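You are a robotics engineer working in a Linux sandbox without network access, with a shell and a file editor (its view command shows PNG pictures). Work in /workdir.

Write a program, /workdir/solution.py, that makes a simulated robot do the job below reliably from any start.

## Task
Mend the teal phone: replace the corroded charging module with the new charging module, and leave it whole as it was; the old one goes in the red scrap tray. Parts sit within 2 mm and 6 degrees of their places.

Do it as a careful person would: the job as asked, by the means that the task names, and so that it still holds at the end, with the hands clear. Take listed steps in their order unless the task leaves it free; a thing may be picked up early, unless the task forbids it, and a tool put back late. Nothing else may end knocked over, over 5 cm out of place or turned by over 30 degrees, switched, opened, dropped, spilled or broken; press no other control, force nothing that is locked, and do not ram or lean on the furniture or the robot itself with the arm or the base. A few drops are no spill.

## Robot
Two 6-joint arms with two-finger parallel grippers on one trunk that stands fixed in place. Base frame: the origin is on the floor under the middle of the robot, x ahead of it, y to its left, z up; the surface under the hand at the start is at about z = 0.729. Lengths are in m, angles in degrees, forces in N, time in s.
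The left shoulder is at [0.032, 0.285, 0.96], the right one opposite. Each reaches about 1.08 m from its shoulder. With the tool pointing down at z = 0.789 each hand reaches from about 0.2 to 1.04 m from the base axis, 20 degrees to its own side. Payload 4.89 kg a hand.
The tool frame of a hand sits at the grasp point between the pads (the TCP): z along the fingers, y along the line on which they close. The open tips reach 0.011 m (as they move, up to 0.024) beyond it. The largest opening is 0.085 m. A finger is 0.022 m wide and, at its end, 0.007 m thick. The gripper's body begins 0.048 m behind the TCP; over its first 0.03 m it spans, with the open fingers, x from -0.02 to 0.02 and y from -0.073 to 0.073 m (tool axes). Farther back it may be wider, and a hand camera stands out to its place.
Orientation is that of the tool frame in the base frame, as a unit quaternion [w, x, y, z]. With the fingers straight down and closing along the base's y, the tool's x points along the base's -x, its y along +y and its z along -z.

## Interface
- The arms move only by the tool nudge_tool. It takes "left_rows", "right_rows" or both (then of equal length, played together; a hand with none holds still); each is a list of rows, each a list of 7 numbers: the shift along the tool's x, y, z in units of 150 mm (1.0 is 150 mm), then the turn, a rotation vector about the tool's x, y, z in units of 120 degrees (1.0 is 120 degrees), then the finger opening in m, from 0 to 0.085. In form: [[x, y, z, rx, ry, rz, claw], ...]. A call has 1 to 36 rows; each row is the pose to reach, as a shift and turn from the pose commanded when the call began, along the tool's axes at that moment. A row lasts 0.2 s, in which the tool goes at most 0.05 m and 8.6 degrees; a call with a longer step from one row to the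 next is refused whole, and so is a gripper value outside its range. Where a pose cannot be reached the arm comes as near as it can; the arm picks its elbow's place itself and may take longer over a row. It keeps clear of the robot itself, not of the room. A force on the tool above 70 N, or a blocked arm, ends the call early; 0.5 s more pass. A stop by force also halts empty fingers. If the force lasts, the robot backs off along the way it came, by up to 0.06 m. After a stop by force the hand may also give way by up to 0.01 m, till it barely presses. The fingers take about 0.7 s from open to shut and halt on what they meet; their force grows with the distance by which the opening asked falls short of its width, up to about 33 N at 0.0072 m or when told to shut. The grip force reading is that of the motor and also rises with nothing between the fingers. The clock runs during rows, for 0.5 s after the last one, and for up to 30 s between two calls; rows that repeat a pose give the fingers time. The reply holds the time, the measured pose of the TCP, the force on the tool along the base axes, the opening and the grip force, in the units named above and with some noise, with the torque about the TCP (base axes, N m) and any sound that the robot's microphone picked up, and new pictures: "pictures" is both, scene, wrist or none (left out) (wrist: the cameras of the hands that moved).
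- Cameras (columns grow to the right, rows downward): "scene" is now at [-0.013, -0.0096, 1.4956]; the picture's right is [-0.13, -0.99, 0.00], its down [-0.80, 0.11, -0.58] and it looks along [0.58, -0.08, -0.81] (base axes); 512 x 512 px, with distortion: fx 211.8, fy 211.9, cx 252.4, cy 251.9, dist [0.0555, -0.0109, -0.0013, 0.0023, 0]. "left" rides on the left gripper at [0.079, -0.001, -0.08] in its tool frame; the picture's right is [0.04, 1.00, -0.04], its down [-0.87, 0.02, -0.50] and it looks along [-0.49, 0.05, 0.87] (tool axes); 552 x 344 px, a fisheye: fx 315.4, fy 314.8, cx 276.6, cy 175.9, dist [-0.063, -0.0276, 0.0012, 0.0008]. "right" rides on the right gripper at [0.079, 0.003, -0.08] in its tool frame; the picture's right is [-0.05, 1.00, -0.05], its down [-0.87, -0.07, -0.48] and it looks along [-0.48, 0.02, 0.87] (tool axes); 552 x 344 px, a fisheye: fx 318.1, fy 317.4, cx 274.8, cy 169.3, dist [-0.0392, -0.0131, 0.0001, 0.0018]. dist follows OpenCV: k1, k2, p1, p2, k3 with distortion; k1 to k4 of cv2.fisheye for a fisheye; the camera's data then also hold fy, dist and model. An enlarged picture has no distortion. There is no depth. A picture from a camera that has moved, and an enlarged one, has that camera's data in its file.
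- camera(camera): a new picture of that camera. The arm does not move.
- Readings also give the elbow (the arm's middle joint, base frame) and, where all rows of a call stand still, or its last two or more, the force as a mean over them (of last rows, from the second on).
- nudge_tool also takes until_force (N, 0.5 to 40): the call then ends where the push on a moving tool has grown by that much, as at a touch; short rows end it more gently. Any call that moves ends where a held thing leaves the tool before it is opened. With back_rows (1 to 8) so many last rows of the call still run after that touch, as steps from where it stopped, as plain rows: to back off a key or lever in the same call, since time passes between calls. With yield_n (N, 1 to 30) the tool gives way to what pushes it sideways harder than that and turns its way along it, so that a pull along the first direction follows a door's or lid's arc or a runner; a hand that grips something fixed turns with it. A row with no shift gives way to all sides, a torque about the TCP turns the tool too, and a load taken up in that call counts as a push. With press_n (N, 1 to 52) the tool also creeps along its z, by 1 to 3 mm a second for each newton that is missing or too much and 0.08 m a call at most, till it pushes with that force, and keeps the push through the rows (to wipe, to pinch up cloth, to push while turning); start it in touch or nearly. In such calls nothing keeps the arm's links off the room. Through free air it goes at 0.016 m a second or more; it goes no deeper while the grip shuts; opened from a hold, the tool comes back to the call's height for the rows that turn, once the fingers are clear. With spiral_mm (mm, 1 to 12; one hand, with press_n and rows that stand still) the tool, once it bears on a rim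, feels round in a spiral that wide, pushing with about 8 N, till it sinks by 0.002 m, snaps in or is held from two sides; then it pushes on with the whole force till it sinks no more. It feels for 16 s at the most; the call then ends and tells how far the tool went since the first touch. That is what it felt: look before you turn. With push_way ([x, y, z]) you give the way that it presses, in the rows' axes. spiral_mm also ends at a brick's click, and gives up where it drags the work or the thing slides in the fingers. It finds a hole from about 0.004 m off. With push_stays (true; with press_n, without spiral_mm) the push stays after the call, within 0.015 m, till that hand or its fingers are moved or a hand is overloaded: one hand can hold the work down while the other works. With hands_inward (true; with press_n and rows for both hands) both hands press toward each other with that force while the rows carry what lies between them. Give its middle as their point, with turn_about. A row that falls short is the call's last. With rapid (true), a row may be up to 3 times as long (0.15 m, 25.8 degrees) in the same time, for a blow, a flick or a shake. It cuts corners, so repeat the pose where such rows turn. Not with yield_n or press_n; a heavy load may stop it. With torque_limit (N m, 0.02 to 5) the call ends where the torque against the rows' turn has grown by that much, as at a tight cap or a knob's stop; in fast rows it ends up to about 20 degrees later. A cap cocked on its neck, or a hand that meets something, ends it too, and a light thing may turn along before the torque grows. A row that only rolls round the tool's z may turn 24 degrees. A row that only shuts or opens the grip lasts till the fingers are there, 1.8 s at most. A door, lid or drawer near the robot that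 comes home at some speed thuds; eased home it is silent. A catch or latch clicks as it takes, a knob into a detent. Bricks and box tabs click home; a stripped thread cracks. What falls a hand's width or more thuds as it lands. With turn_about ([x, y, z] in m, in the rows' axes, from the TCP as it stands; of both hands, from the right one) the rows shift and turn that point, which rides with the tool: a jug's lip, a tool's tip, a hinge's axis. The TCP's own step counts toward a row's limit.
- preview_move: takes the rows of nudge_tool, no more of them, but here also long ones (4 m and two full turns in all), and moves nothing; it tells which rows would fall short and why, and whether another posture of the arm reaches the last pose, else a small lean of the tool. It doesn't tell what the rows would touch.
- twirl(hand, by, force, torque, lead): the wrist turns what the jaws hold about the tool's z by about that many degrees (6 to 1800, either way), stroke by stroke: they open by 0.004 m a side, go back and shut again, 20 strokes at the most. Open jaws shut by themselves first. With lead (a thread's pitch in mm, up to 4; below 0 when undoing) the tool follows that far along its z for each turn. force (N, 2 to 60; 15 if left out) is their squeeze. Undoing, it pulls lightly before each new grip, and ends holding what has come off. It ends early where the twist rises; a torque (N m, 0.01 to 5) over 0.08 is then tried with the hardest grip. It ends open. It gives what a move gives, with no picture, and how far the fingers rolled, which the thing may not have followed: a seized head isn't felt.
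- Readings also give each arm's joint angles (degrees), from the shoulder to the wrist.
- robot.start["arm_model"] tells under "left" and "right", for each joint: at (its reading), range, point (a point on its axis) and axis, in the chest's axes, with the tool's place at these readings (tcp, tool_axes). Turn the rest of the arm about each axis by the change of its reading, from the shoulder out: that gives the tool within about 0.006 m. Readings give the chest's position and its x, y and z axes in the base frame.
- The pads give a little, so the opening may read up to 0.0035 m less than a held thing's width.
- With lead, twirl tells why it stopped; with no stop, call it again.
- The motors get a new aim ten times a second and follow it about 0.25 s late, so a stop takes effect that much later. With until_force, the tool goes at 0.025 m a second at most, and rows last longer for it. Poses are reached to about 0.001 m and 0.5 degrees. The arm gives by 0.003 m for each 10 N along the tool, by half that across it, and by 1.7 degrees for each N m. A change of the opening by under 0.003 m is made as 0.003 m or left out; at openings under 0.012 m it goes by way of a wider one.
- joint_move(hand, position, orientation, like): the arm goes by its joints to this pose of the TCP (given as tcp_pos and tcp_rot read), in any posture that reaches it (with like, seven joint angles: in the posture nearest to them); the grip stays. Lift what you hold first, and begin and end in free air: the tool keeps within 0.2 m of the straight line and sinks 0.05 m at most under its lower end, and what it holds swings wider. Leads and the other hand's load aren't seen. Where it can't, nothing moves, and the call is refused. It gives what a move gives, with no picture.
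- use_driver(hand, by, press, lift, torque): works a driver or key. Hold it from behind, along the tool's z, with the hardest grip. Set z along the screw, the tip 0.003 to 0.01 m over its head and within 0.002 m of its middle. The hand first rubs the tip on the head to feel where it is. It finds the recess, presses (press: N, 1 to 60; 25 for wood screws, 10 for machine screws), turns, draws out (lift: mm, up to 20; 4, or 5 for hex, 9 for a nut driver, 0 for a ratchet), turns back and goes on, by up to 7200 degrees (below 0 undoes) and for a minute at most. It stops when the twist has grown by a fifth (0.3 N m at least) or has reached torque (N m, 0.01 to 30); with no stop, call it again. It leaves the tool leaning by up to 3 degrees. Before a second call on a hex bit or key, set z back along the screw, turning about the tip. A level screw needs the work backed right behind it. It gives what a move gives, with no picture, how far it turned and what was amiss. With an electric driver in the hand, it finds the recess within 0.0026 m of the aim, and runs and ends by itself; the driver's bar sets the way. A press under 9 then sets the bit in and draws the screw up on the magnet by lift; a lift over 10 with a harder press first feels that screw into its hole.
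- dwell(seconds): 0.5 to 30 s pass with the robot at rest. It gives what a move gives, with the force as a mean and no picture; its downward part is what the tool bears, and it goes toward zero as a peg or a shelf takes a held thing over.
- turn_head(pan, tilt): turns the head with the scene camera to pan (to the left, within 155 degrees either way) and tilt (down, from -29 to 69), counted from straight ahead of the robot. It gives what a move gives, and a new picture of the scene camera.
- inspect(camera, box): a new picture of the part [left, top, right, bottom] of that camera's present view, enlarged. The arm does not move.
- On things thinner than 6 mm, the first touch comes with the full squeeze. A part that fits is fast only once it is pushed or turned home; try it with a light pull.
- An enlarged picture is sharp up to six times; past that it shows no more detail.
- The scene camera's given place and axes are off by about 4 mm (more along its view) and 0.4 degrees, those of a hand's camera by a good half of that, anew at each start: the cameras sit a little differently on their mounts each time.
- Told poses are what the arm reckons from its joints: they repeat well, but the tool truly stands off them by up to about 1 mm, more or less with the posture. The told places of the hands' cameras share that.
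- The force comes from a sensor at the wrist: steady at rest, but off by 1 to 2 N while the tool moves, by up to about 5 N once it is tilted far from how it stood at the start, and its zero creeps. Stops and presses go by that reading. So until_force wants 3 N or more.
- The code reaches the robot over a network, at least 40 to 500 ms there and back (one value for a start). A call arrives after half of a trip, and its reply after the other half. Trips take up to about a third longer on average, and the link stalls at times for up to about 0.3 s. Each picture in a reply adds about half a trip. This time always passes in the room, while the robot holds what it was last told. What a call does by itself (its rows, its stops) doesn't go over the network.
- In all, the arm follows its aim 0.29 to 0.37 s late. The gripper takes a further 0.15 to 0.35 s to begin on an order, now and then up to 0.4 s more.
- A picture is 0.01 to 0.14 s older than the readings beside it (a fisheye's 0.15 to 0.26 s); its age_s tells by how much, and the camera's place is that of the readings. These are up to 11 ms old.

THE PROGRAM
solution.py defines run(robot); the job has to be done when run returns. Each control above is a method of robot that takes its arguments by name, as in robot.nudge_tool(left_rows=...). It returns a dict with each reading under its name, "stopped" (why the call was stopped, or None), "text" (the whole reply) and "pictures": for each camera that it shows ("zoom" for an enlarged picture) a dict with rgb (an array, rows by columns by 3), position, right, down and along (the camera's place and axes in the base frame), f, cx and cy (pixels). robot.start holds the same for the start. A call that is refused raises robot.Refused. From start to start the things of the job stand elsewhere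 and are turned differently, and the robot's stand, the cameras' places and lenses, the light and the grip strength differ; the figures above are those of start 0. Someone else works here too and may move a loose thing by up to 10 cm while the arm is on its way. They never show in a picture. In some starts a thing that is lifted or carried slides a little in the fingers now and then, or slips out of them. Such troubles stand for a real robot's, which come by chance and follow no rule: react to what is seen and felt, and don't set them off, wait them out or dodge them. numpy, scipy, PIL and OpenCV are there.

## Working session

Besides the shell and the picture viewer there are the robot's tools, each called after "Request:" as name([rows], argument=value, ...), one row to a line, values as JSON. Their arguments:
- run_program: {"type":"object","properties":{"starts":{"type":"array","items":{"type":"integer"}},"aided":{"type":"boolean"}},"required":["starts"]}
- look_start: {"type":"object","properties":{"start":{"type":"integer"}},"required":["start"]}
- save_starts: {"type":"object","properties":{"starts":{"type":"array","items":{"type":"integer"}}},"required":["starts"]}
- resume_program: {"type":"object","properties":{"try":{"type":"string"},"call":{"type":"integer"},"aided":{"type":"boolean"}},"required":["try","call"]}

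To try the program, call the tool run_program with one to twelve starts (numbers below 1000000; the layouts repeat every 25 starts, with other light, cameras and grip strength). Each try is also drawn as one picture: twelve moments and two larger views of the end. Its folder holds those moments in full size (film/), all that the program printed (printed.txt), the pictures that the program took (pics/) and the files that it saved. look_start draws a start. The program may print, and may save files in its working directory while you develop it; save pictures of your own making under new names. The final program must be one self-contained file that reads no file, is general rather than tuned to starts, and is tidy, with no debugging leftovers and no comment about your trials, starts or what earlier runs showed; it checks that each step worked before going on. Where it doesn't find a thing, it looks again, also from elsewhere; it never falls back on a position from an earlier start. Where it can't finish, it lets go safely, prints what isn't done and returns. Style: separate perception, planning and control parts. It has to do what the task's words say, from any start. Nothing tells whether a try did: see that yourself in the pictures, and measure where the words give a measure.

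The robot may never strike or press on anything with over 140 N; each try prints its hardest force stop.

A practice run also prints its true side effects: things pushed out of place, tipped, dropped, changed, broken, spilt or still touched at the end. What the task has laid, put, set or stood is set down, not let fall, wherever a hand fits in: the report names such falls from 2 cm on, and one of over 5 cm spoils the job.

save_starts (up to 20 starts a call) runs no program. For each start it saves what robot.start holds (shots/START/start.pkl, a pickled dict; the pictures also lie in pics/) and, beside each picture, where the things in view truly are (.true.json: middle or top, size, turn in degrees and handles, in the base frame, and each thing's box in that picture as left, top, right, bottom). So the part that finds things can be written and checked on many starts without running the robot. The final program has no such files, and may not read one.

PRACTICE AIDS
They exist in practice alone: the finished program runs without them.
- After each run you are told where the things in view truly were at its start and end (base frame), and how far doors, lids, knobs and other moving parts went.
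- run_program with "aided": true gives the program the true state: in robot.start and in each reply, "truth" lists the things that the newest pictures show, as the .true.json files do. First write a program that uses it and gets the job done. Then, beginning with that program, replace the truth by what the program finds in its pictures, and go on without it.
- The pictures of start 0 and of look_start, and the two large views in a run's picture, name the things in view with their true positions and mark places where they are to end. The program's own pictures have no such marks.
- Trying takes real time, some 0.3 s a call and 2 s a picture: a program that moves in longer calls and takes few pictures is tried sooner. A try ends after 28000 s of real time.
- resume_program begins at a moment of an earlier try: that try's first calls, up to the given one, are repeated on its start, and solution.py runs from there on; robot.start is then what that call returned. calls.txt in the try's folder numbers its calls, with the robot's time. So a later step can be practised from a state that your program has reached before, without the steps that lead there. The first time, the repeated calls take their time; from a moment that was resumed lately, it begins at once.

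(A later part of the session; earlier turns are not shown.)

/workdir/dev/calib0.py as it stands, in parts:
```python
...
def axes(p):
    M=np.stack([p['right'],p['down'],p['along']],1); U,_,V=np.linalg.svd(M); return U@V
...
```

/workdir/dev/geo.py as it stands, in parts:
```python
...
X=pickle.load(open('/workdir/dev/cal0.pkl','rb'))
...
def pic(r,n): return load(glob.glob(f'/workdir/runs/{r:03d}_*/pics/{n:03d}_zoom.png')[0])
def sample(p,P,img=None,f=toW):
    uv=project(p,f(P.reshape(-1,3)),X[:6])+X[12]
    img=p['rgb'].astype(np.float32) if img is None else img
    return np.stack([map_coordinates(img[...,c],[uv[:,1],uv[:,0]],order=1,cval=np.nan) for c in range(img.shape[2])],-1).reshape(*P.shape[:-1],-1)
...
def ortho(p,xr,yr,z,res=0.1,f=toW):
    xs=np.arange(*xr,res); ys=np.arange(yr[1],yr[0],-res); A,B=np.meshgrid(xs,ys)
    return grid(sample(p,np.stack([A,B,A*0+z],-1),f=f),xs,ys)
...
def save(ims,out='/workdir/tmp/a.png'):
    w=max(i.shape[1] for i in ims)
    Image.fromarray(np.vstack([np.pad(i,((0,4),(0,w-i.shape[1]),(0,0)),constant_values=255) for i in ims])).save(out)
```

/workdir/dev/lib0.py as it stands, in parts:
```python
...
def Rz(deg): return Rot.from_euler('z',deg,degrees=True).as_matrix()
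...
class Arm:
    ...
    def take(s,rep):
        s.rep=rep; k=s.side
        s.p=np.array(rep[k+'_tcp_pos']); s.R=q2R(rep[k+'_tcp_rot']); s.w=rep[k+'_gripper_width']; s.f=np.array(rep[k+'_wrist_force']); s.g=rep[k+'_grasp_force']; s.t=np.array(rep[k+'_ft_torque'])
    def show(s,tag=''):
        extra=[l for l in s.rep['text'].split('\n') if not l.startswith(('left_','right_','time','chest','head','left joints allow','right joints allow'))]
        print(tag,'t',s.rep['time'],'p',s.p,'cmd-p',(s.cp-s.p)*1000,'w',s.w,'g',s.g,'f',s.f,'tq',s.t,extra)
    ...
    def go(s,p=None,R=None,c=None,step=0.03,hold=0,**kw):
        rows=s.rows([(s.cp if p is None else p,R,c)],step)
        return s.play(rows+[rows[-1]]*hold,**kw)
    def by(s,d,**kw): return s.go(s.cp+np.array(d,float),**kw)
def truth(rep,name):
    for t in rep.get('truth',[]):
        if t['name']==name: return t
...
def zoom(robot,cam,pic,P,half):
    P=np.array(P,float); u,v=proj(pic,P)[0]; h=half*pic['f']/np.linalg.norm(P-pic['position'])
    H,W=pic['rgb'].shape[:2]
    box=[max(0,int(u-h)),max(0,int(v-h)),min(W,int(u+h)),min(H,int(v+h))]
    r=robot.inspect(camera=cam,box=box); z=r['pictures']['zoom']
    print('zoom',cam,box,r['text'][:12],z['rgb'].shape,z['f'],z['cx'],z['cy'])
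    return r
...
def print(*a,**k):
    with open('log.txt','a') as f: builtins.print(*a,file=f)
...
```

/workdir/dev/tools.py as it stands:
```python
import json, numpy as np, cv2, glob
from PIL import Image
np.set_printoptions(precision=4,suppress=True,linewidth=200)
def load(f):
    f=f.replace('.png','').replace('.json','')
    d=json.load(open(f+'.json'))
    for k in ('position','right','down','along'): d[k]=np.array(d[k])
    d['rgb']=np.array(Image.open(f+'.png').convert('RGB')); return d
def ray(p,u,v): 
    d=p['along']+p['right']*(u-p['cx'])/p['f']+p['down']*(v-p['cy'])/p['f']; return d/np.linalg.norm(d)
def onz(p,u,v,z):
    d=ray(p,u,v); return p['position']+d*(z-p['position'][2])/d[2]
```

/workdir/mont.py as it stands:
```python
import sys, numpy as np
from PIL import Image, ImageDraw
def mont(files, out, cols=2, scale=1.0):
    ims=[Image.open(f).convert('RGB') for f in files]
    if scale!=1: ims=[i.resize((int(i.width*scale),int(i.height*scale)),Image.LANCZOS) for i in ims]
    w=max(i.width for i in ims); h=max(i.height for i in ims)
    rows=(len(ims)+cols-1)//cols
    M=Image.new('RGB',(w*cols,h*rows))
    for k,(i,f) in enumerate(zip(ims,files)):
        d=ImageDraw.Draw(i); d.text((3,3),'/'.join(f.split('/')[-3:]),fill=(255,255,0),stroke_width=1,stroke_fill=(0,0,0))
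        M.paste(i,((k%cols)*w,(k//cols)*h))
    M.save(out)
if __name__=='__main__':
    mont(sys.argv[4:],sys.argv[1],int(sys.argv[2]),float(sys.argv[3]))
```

Request:
resume_program(try="008_start0", call=140, aided=true)

```text
start 0: the program ran to its end; ended at 233 s after 25 calls; force stops 0; side effects: the hand isn't clear of cp worn; picture: runs/010_start0/film.png
truly, at the start (base frame, m): phone body middle [0.61, 0.039, 0.76], turned -108.0 degrees; charging module middle [0.57, -0.068, 0.746], turned -83.0 degrees; teal back cover middle [0.61, 0.039, 0.764], turned -108.0 degrees; scrap top [0.636, -0.201, 0.741], turned 148.0 degrees; red scrap tray middle [0.636, -0.201, 0.747], turned 148.0 degrees; phone holder middle [0.61, 0.039, 0.747], turned -108.0 degrees; port repair parts board middle [0.63, 0.058, 0.736], turned -91.0 degrees; port repair leaflet middle [0.898, 0.04, 0.862], turned -94.0 degrees
truly, at the end (base frame, m): phone body middle [0.61, 0.039, 0.76], turned -108.0 degrees; charging module middle [0.57, -0.068, 0.746], turned -83.0 degrees; link strip middle [0.41, -0.13, 0.733], turned -90.0 degrees; speaker box middle [0.43, -0.041, 0.733], turned -90.0 degrees; flat battery middle [0.43, 0.07, 0.733], turned -90.0 degrees; teal back cover middle [0.421, 0.199, 0.739], turned -108.0 degrees; corroded charging module middle [0.566, 0.062, 0.762], turned -105.0 degrees; scrap top [0.636, -0.201, 0.741], turned 148.0 degrees; phone holder middle [0.61, 0.039, 0.747], turned -108.0 degrees; port repair parts board middle [0.63, 0.058, 0.736], turned -91.0 degrees; red scrap tray middle [0.636, -0.201, 0.747], turned 148.0 degrees; port repair leaflet middle [0.898, 0.04, 0.862], turned -94.0 degrees
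```

```bash
cd /workdir; D=$(ls -d runs/* | tail -1); ls $D/pics/ | grep png | tr '\n' ' '; cut -c1-160 $D/log.txt | grep -v '^zoom\|^view'; sed -n 141,195p runs/009_start0/calls.txt | awk '{printf "%s ", $2}'
```

```text
176_left.png 177_zoom.png 179_zoom.png 182_zoom.png 184_zoom.png 186_zoom.png 189_zoom.png 191_zoom.png 193_zoom.png 196_zoom.png 198_zoom.png 200_zoom.png 203_zoom.png {'name': 'corroded charging module', 'centre': [0.564, 0.054, 0.77], 'size': [0.042, 0.032, 0.004], 'yaw': -108.0, 'tilt': 0, 'foot_top_z': [0.768, 0.772]}
 t 182.0 p [0.5597 0.055  0.7922] cmd-p [0.  0.1 0.1] w 0.042 g 31.5 f [ 0.2 -0.7 -0.3] tq [ 0.11  0.03 -0.02] []
{'name': 'corroded charging module', 'centre': [0.564, 0.054, 0.77], 'size': [0.042, 0.032, 0.004], 'yaw': -108.0, 'tilt': 0, 'foot_top_z': [0.768, 0.772]}
 t 186.6 p [0.5597 0.055  0.7922] cmd-p [0.  0.1 0.1] w 0.042 g 30.4 f [ 0.  -0.8 -0.3] tq [ 0.11 -0.01 -0.02] []
{'name': 'corroded charging module', 'centre': [0.564, 0.054, 0.77], 'size': [0.042, 0.032, 0.004], 'yaw': -108.0, 'tilt': 0, 'foot_top_z': [0.768, 0.772]}
 t 191.3 p [0.5597 0.055  0.7922] cmd-p [0.  0.1 0.1] w 0.042 g 31.4 f [-0.1 -0.5 -0.8] tq [ 0.08 -0.02 -0.02] []
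{'name': 'corroded charging module', 'centre': [0.564, 0.054, 0.77], 'size': [0.042, 0.032, 0.004], 'yaw': -108.0, 'tilt': 0, 'foot_top_z': [0.768, 0.772]}
 t 196.0 p [0.5597 0.055  0.7922] cmd-p [0.  0.1 0.1] w 0.042 g 30.9 f [ 0.1 -0.3 -0.4] tq [ 0.03  0.   -0.01] []
{'name': 'corroded charging module', 'centre': [0.564, 0.054, 0.77], 'size': [0.042, 0.032, 0.004], 'yaw': -108.0, 'tilt': 0, 'foot_top_z': [0.768, 0.772]}
 t 200.6 p [0.5597 0.055  0.7922] cmd-p [0.  0.1 0.1] w 0.042 g 30.7 f [ 0.  -0.8 -0.3] tq [ 0.12  0.   -0.01] []
{'name': 'corroded charging module', 'centre': [0.564, 0.054, 0.77], 'size': [0.042, 0.032, 0.004], 'yaw': -108.0, 'tilt': 0, 'foot_top_z': [0.768, 0.772]}
 t 205.3 p [0.5597 0.055  0.7923] cmd-p [0.  0.1 0. ] w 0.034 g 0.1 f [-0.3 -0.6 -0.2] tq [ 0.08 -0.05 -0.01] []
{'name': 'corroded charging module', 'centre': [0.566, 0.062, 0.762], 'size': [0.042, 0.032, 0.004], 'yaw': -105.0, 'tilt': 4, 'foot_top_z': [0.758, 0.766]}
 t 210.0 p [0.5597 0.055  0.7923] cmd-p [0.  0.1 0. ] w 0.034 g 0.1 f [-0.1 -0.5  0.1] tq [ 0.06 -0.02 -0.01] []
{'name': 'corroded charging module', 'centre': [0.566, 0.062, 0.762], 'size': [0.042, 0.032, 0.004], 'yaw': -105.0, 'tilt': 4, 'foot_top_z': [0.758, 0.766]}
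 t 214.7 p [0.5597 0.055  0.7923] cmd-p [0.  0.1 0. ] w 0.034 g 0.1 f [-0.2 -0.5 -0.2] tq [ 0.06 -0.04 -0.01] []
{'name': 'corroded charging module', 'centre': [0.566, 0.062, 0.762], 'size': [0.042, 0.032, 0.004], 'yaw': -105.0, 'tilt': 4, 'foot_top_z': [0.758, 0.766]}
 t 219.3 p [0.5597 0.055  0.7923] cmd-p [0.  0.1 0. ] w 0.034 g 0.0 f [ 0.  -0.6 -0.7] tq [ 0.09 -0.01 -0.01] []
{'name': 'corroded charging module', 'centre': [0.566, 0.062, 0.762], 'size': [0.042, 0.032, 0.004], 'yaw': -105.0, 'tilt': 4, 'foot_top_z': [0.758, 0.766]}
 t 224.0 p [0.5597 0.055  0.7923] cmd-p [0.  0.1 0. ] w 0.034 g 0.1 f [-0.3 -0.7 -0.3] tq [ 0.1  -0.05 -0.02] []
{'name': 'corroded charging module', 'centre': [0.566, 0.062, 0.762], 'size': [0.042, 0.032, 0.004], 'yaw': -105.0, 'tilt': 4, 'foot_top_z': [0.758, 0.766]}
 t 228.7 p [0.5597 0.055  0.7923] cmd-p [0.  0.1 0. ] w 0.034 g 0.1 f [-0.4 -1.  -0.3] tq [ 0.14 -0.05 -0.01] []
{'name': 'corroded charging module', 'centre': [0.566, 0.062, 0.762], 'size': [0.042, 0.032, 0.004], 'yaw': -105.0, 'tilt': 4, 'foot_top_z': [0.758, 0.766]}
 t 233.3 p [0.5597 0.055  0.7923] cmd-p [0.  0.1 0. ] w 0.034 g 0.0 f [-0.2 -0.7 -0.4] tq [ 0.09 -0.02 -0.01] []
178.3 179.4 180.5 181.6 182.7 183.8 184.9 186.0 187.1 188.2 189.3 190.4 191.5 192.7 193.8 194.9 196.0 197.1 198.2 199.3 200.4 201.5 202.6 203.3 204.4 205.5 206.6 207.7 208.8 209.9 211.0 212.1 213.2 214.3 215.4 216.5 217.6 218.7 219.8 220.9 222.0 223.1 224.2 225.3 226.5 227.6 228.7 229.8 230.9 232.0 233.1 235.6 237.3 238.4 240.9 
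```

```bash
cd /workdir; P=runs/010_start0/pics; python3 mont.py tmp/a.png 3 1 $P/{177,184,189}_zoom.png; python3 - <<'EOF'
import sys; sys.path.insert(0,'/workdir/dev')
from tools import *
ims=[cv2.cvtColor(load(f'/workdir/runs/010_start0/pics/{n}_zoom')['rgb'],cv2.COLOR_RGB2GRAY).astype(np.float32) for n in (177,179,182,184,186,189)]
for im in ims[1:]:
    out=[]
    for sl in ((slice(240,330),slice(130,250)),(slice(240,330),slice(340,430)),(slice(150,240),slice(230,330))):
        W=np.eye(2,3,dtype=np.float32)
        cv2.findTransformECC(ims[0][sl],im[sl],W,cv2.MOTION_TRANSLATION); out.append(W[:,2])
    print(np.array(out).ravel())
EOF
```

```text
[-0.5743  1.9358 -0.3393  1.8672 -0.5225  1.914 ]
[-0.5351  1.8514 -0.3415  1.7194 -0.5612  1.861 ]
[-0.4719  1.8321 -0.3391  1.6721 -0.5857  1.7688]
[-0.5429  1.7682 -0.3203  1.5794 -0.5907  1.7187]
[-0.4432  1.7584 -0.2221  1.4849 -0.6624  1.6863]
```

View /workdir/tmp/a.png

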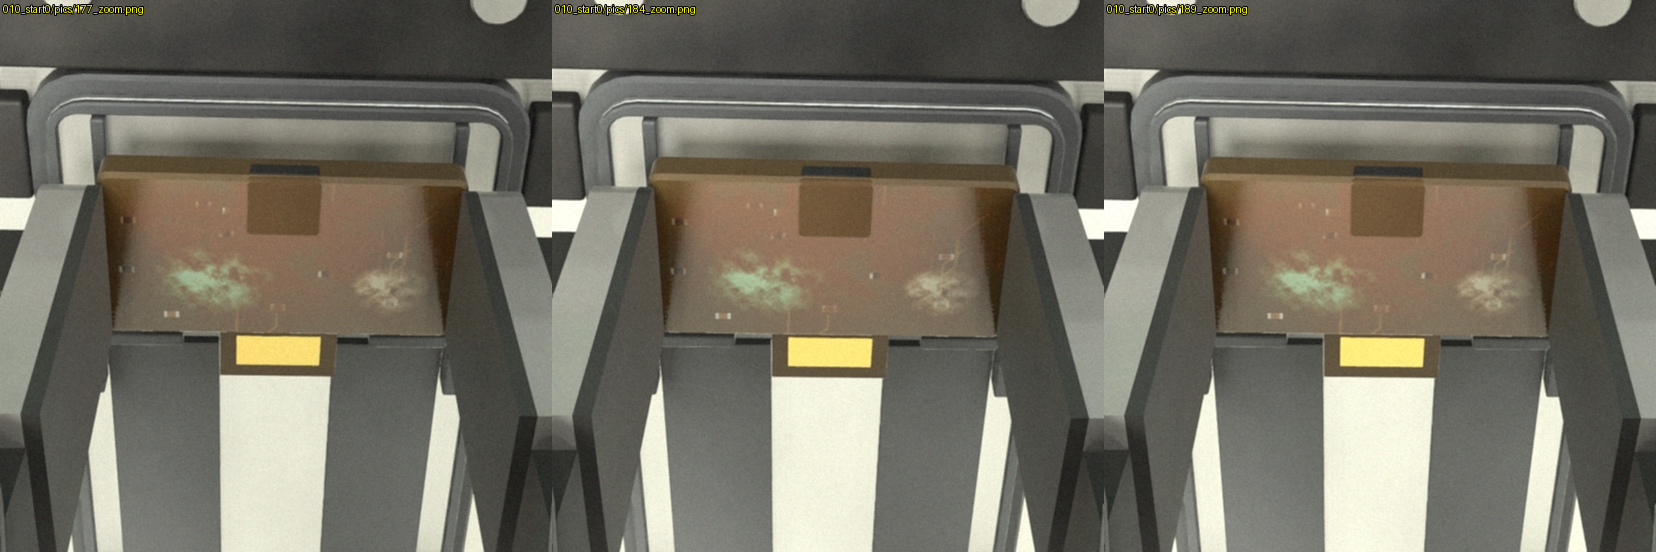

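```bash
cd /workdir; cat > dev/e9.py <<'EOF'
def run(robot):
    L=Arm(robot,'left'); Rr=Arm(robot,'right'); L.claw=0.034
    c=np.array([0.61005,0.03914,0.7572]); yaw=-17.51
    ex=Rz(yaw)[:,0]; ey=Rz(yaw)[:,1]; ez=np.array([0,0,1.])
    g=np.array([0.5597,0.0548,0.7831])
    L.go(g+ez*0.001,step=0.002,hold=1); L.show('back')
    L.go(c=0.046,hold=2); L.show('open')
    L.go(g,hold=1); L.show('down')
    L.go(c=0.038,hold=2); L.show('grip')
    L.go(g+ez*0.008,hold=1); L.show('up')
    for i in range(8):
        L.take(robot.dwell(seconds=10)); L.show()
    for d in ([0,0],[0.5,0],[-0.5,0],[0,0.5],[1,0],[-1,0],[0,1],[1.5,0],[0,-1.5]):
        o=(ex*d[0]+ey*d[1])/1000
        L.go(g+o+ez*0.005,hold=1); print('offset',d,Rz(yaw).T@(L.p-g)*1000)
        L.go(g+o-ez*0.001,step=0.001,hold=2); print('    rel',Rz(yaw).T@(L.p-g)*1000,Rz(yaw).T@L.f,L.w,L.rep['stopped'])
        L.by([0,0,0.006],hold=1,step=0.002)
    L.by([0,0,0.03],hold=1,pictures='both'); pic=L.rep['pictures']['left']; r=zoom(robot,'left',pic,L.p-[0,0,0.02],0.05); print(truth(r,'corroded charging module'))
    for i in range(6):
        L.take(robot.dwell(seconds=10)); L.show()
    r=zoom(robot,'left',pic,L.p-[0,0,0.02],0.05); print(truth(r,'corroded charging module'))
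EOF
cat dev/lib0.py dev/e9.py > solution.py
```

```text
(no output)
```

Request:
resume_program(try="008_start0", call=140, aided=true)

```text
start 0: the program ran to its end; ended at 382 s after 49 calls; force stops 0; side effects: cp worn is still touched; picture: runs/011_start0/film.png
truly, at the start (base frame, m): phone body middle [0.61, 0.039, 0.76], turned -108.0 degrees; charging module middle [0.57, -0.068, 0.746], turned -83.0 degrees; teal back cover middle [0.61, 0.039, 0.764], turned -108.0 degrees; scrap top [0.636, -0.201, 0.741], turned 148.0 degrees; red scrap tray middle [0.636, -0.201, 0.747], turned 148.0 degrees; phone holder middle [0.61, 0.039, 0.747], turned -108.0 degrees; port repair parts board middle [0.63, 0.058, 0.736], turned -91.0 degrees; port repair leaflet middle [0.898, 0.04, 0.862], turned -94.0 degrees
truly, at the end (base frame, m): phone body middle [0.61, 0.039, 0.76], turned -108.0 degrees; charging module middle [0.57, -0.068, 0.746], turned -83.0 degrees; link strip middle [0.41, -0.13, 0.733], turned -90.0 degrees; speaker box middle [0.43, -0.041, 0.733], turned -90.0 degrees; flat battery middle [0.43, 0.07, 0.733], turned -90.0 degrees; teal back cover middle [0.421, 0.199, 0.739], turned -108.0 degrees; corroded charging module middle [0.563, 0.052, 0.797], turned -107.0 degrees; scrap top [0.636, -0.201, 0.741], turned 148.0 degrees; phone holder middle [0.61, 0.039, 0.747], turned -108.0 degrees; port repair parts board middle [0.63, 0.058, 0.736], turned -91.0 degrees; red scrap tray middle [0.636, -0.201, 0.747], turned 148.0 degrees; port repair leaflet middle [0.898, 0.04, 0.862], turned -94.0 degrees
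```

```bash
cd /workdir; D=$(ls -d runs/* | tail -1); ls $D/pics/ | grep png | tr '\n' ' '; cut -c1-160 $D/log.txt | grep -v '^zoom\|^view'
```

```text
224_left.png 224_scene.png 225_zoom.png 235_zoom.png back t 179.1 p [0.56   0.0551 0.7845] cmd-p [-0.3 -0.3 -0.4] w 0.042 g 31.2 f [ 0.5 -0.2  2.3] tq [0.04 0.07 0.01] []
open t 180.8 p [0.56   0.0551 0.7845] cmd-p [-0.3 -0.3 -0.4] w 0.0464 g 0.1 f [ 0.2 -0.3  0.4] tq [0.04 0.03 0.01] []
down t 181.9 p [0.56   0.055  0.7834] cmd-p [-0.3 -0.2 -0.3] w 0.0464 g 0.2 f [ 0.3 -0.1  0.1] tq [0.03 0.04 0.01] []
grip t 183.4 p [0.56   0.0549 0.7835] cmd-p [-0.3 -0.1 -0.4] w 0.0416 g 17.9 f [ 0.3 -0.1 -0.2] tq [0.02 0.05 0.  ] []
up t 184.5 p [0.559  0.055  0.7911] cmd-p [ 0.7 -0.2  0. ] w 0.0416 g 18.5 f [ 0.1 -0.5 -0.7] tq [ 0.08  0.02 -0.01] []
 t 195.1 p [0.559  0.055  0.7911] cmd-p [ 0.7 -0.2  0. ] w 0.0416 g 17.9 f [-0.2 -0.2 -0.6] tq [ 0.04 -0.04 -0.01] []
 t 205.6 p [0.559  0.055  0.7911] cmd-p [ 0.7 -0.2  0. ] w 0.0416 g 18.0 f [ 0.1 -0.5 -0.7] tq [ 0.06  0.01 -0.01] []
 t 216.2 p [0.559  0.055  0.7911] cmd-p [ 0.7 -0.2  0. ] w 0.0416 g 18.9 f [-0.3 -0.3 -1. ] tq [ 0.04 -0.04 -0.02] []
 t 226.8 p [0.559  0.055  0.7911] cmd-p [ 0.7 -0.2  0. ] w 0.0416 g 18.2 f [-0.4 -0.5 -0.6] tq [ 0.07 -0.05 -0.02] []
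 t 237.3 p [0.559  0.055  0.7911] cmd-p [ 0.7 -0.2  0. ] w 0.0416 g 18.5 f [-0.4 -0.2 -0.7] tq [ 0.02 -0.07 -0.02] []
 t 247.9 p [0.559  0.055  0.7911] cmd-p [ 0.7 -0.2  0. ] w 0.0416 g 18.4 f [-0.3 -0.5 -0.5] tq [ 0.07 -0.04 -0.01] []
 t 258.5 p [0.559  0.055  0.7911] cmd-p [ 0.7 -0.2  0. ] w 0.0416 g 18.6 f [-0.2 -0.4 -1. ] tq [ 0.07 -0.02 -0.01] []
 t 269.1 p [0.559  0.055  0.7911] cmd-p [ 0.7 -0.2  0. ] w 0.0416 g 18.5 f [ 0.2 -0.4 -0.8] tq [ 0.06  0.03 -0.01] []
offset [0, 0] [-0.5069 -0.0551  4.9   ]
    rel [-0.1907 -0.0602  0.3   ] [-0.231  -0.5972  3.8   ] 0.0416 None
offset [0.5, 0] [-0.0954 -0.0301  4.9   ]
    rel [ 0.6925 -0.2009  0.5   ] [-0.0602  0.1907  3.1   ] 0.0416 None
offset [-0.5, 0] [-0.6375 -0.306   5.2   ]
    rel [-0.2259 -0.281   0.3   ] [ 0.3412 -0.4167  3.2   ] 0.0416 None
offset [0, 0.5] [-0.0954 -0.0301  5.2   ]
    rel [-0.1255  0.0653  0.3   ] [ 0.3463 -0.1005  3.1   ] 0.0416 None
offset [1, 0] [0.8583 0.2708 5.3   ]
    rel [0.4116 0.025  0.3   ] [ 0.0801 -0.9185  2.5   ] 0.0416 None
offset [-1, 0] [-1.0791 -0.2356  5.2   ]
    rel [-0.2509  0.1306  0.4   ] [3.0063 0.1096 1.6   ] 0.0416 None
offset [0, 1] [-0.5569  0.768   5.4   ]
    rel [0.3866 0.4365 0.2   ] [ 0.587  -0.8634  2.7   ] 0.0416 None
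offset [1.5, 0] [ 1.1944 -0.4621  5.1   ]
    rel [0.8884 0.1754 0.9   ] [-4.7479 -0.2396  5.1   ] 0.0416 None
offset [0, -1.5] [-0.126  -1.9272  4.7   ]
    rel [ 0.2407 -0.7629  0.7   ] [-1.4646  3.3128  5.4   ] 0.0416 None
{'name': 'corroded charging module', 'centre': [0.563, 0.052, 0.797], 'size': [0.042, 0.032, 0.004], 'yaw': -107.0, 'tilt': 0, 'foot_top_z': [0.794, 0.799]}
 t 329.1 p [0.5589 0.053  0.8177] cmd-p [0.3487 0.3695 0.4   ] w 0.0416 g 18.3 f [ 0.6  0.  -0.5] tq [-0.02  0.09 -0.02] []
 t 339.6 p [0.5589 0.053  0.8177] cmd-p [0.3487 0.3695 0.4   ] w 0.0416 g 18.1 f [ 0.3 -0.1 -0.4] tq [ 0.    0.04 -0.02] []
 t 350.2 p [0.5589 0.053  0.8177] cmd-p [0.3487 0.3695 0.4   ] w 0.0416 g 17.8 f [ 0.3 -0.4 -0.4] tq [ 0.04  0.05 -0.02] []
 t 360.8 p [0.5589 0.053  0.8177] cmd-p [0.3487 0.3695 0.4   ] w 0.0416 g 18.1 f [ 0.4 -0.3 -0.3] tq [ 0.02  0.06 -0.02] []
 t 371.3 p [0.5589 0.053  0.8177] cmd-p [0.3487 0.3695 0.4   ] w 0.0416 g 18.7 f [ 0.4 -0.1 -0.4] tq [ 0.    0.05 -0.02] []
 t 381.9 p [0.5589 0.053  0.8177] cmd-p [0.3487 0.3695 0.4   ] w 0.0416 g 17.9 f [ 0.4 -0.3 -0.9] tq [ 0.03  0.06 -0.01] []
{'name': 'corroded charging module', 'centre': [0.563, 0.052, 0.797], 'size': [0.042, 0.032, 0.004], 'yaw': -107.0, 'tilt': 0, 'foot_top_z': [0.794, 0.799]}
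```

```bash
cd /workdir
cat > dev/fitgeo.py <<'EOF'
import sys; sys.path.insert(0,'/workdir/dev')
from geo import *
def outline(x0,x1,y0,y1,r,sides='xXyYc',n=14):
    P=[];N=[]; t=np.linspace(0.12,0.88,n)
    for s,(a,b,nn) in dict(x=((x0,y0+r),(x0,y1-r),(-1,0)),X=((x1,y0+r),(x1,y1-r),(1,0)),y=((x0+r,y0),(x1-r,y0),(0,-1)),Y=((x0+r,y1),(x1-r,y1),(0,1))).items():
        if s in sides: P+=list(np.outer(1-t,a)+np.outer(t,b)); N+=[nn]*n
    if 'c' in sides:
        for k,(cx,cy) in enumerate(((x1-r,y1-r),(x0+r,y1-r),(x0+r,y0+r),(x1-r,y0+r))):
            for a in np.radians(k*90+np.array([15,35,55,75])): nn=np.array([np.cos(a),np.sin(a)]); P.append([cx,cy]+r*nn); N.append(nn)
    return np.array(P,float),np.array(N,float)
def fit(name,pics,g,sides='xXyY',pol=0,fix=(),f=toW,far=False):
    g=np.array(g,float); g0=g.copy()
    for rng in (1.0,0.6,0.4):
        obs=[]
        P,N=outline(*g[:4],g[5],sides)
        for p in pics:
            img=np.sqrt(cv2.GaussianBlur(p['rgb'].astype(np.float32),(0,0),0.8))
            s=np.linspace(-rng,rng,41); Q=np.concatenate([P[:,None]+N[:,None]*s[None,:,None],np.full((len(P),41,1),g[4])],2)
            v=sample(p,Q,img**2,f); d=np.gradient(v,axis=1)/(s[1]-s[0])
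            m=np.linalg.norm(d,axis=2) if pol==0 else -pol*d.sum(2)
            ok=~np.isnan(m).any(1); m=np.nan_to_num(m); k=m.argmax(1); ok&=(k>0)&(k<40)&(m.max(1)>25)
            W=f(Q[np.arange(len(P)),k]); R=axes(p); C=p['position']+R@X[:3]
            O=f(np.zeros(3)); A=np.stack([f(e)-O for e in np.eye(3)],1); Cl=np.linalg.solve(A,C-O)
            if far: ok&=((Cl[:2]-P)*N).sum(1)<0
            obs.append((Q[np.arange(len(P)),k],Cl,ok))
        def res(g):
            P,N=outline(*g[:4],g[5],sides); r=[]
            for Q,C,ok in obs:
                H=C+(Q-C)*((g[4]-C[2])/(Q[:,2]-C[2]))[:,None]
                r+=list(((H[:,:2]-P)*N).sum(1)[ok])
            return np.r_[r,(g-g0)*[10 if i in fix else 0.02 for i in range(6)]]
        s=least_squares(res,g,loss='soft_l1',f_scale=0.1); g=s.x
    print(name,g.round(2),'n',len(s.fun),'mad',np.median(np.abs(s.fun)).round(3))
if __name__=='__main__':
    A=[pic(5,n) for n in (33,34,35,37,38,41)]
    fit('bat label',A+[pic(6,50)],(-22.1,7.5,-19,19,10,0),pol=1)
    fit('bat stripe',A+[pic(6,50)],(17.6,23,-22.2,22.2,10,0),pol=1)
    fit('bat contact',A+[pic(6,50)],(24.4,28.3,-1.3,1.3,10,0),pol=1)
    fit('bat contact',A+[pic(6,50)],(24.4,28.3,2.9,5.5,10,0),pol=1)
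    fit('bat top',A+[pic(6,50)],(-30,29,-23,23,10,0),fix=(4,),far=True)
    S=A+[pic(6,73),pic(6,82)]
    fit('grille',S,(-60.3,-45.3,-23.1,-3.9,10.7,5.5),'xXyYc',pol=1)
    fit('spk top',S,(-64.3,-41.3,-26.5,26.5,10.7,0),fix=(4,),far=True)
    T=[pic(6,n) for n in (105,106,109,110,112)]
    fit('plate near',T+A,(-38.6,-32.4,-5.7,5.7,9,0))
    fit('plate far',T+A,(31.4,37.6,-5.7,5.7,9,0))
    fit('plug near',T+A,(-40.2,-30.8,-7.3,7.3,9,0),fix=(4,),far=True)
    fit('plug far',T+A,(29.8,39.2,-7.3,7.3,9,0),fix=(4,),far=True)
    fit('band',T,(-28,28,-7.0,7.0,2.2,0),'yY')
    M=T+[pic(7,144)]
    fit('mod top',M,(-64.3,-41.3,-21,21,6,1),fix=(4,),far=True)
    fit('port',M,(-64.3,-56,-4.2,4.2,6,0),'XyY',pol=-1)
    fit('gold',[pic(7,144),pic(7,143)],(-39,-34,-5.2,5.2,3.3,0),pol=1,fix=(4,))
    fit('gold up',[pic(7,174),pic(7,178)],(-39,-34,-5.2,5.2,4.3,0),pol=1)
    fit('port up',[pic(7,174),pic(7,178)],(-64.3,-56,-4.2,4.2,7.1,0),'XyY',pol=-1)
    fit('tab',[pic(7,144),pic(7,143)],(-41,-32,-7.2,7.2,3.3,0),'XyY',pol=-1,fix=(4,))
    fit('bar',A+T,(-91,-70,-35,35,-0.3,0),pol=-1,far=True)
    fit('shield',A+T+[pic(7,145)],(45,63,-25,3,5,0),pol=1)
    fit('lens',A+T+[pic(7,145)],(48.5,59.5,10,21,10,5.5),'c',pol=1)
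    fit('screw',A+T,(-83.7,-77.3,-28.3,-21.9,0,3.2),'c',pol=1)
    save([ortho(pic(3,2),(-80,80),(-40,40),12.7,0.125),ortho(pic(6,104),(-105,105),(-62,62),3,0.16)])
EOF
python3 dev/fitgeo.py
```

```text
bat label [-22.97   6.35 -18.95  18.74  10.26   0.  ] n 280 mad 0.103
bat stripe [ 16.71  22.07 -22.11  21.83  10.19   0.  ] n 283 mad 0.081
bat contact [23.38 28.33 -1.45  1.16 10.31  0.  ] n 266 mad 0.129
bat contact [23.41 27.27  2.76  5.37 10.24  0.  ] n 259 mad 0.065
bat top [-30.16  28.87 -23.07  22.72   9.86   0.  ] n 181 mad 0.098
grille [-60.12 -45.45 -22.99  -4.09  10.5    5.33] n 350 mad 0.068
spk top [-64.59 -41.79 -26.12  26.06  10.69   0.  ] n 157 mad 0.073
plate near [-39.08 -32.75  -5.85   5.65   9.05   0.  ] n 376 mad 0.106
plate far [30.82 38.44 -5.92  5.73  8.95  0.  ] n 328 mad 0.11
plug near [-40.48 -31.44  -7.42   6.9    9.04   0.  ] n 236 mad 0.1
plug far [29.8  38.55 -7.45  7.23  8.83  0.  ] n 222 mad 0.118
band [-28.    28.    -7.31   7.7    2.18   0.  ] n 91 mad 0.153
mod top [-64.16 -41.36 -20.56  20.97   5.77   1.  ] n 157 mad 0.094
port [-64.3  -56.63  -4.27   4.04   5.84   0.  ] n 169 mad 0.11
gold [-39.2  -34.36  -5.5    5.12   3.3    0.  ] n 118 mad 0.071
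gold up [-38.8  -34.    -5.18   5.37   4.12   0.  ] n 118 mad 0.048
port up [-64.3  -56.51  -3.96   4.4    6.96   0.  ] n 87 mad 0.043
tab [-41.   -32.36  -7.47   7.16   3.3    0.  ] n 90 mad 0.081
bar [-91.22 -68.33 -35.51  35.29  -0.75   0.  ] n 128 mad 0.109
shield [ 43.79  61.59 -24.14   4.02   5.33   0.  ] n 238 mad 0.113
lens [47.96 59.41 10.44 21.77  9.92  5.69] n 69 mad 0.113
screw [-83.63 -77.15 -28.35 -21.93   0.22   3.21] n 76 mad 0.103
```

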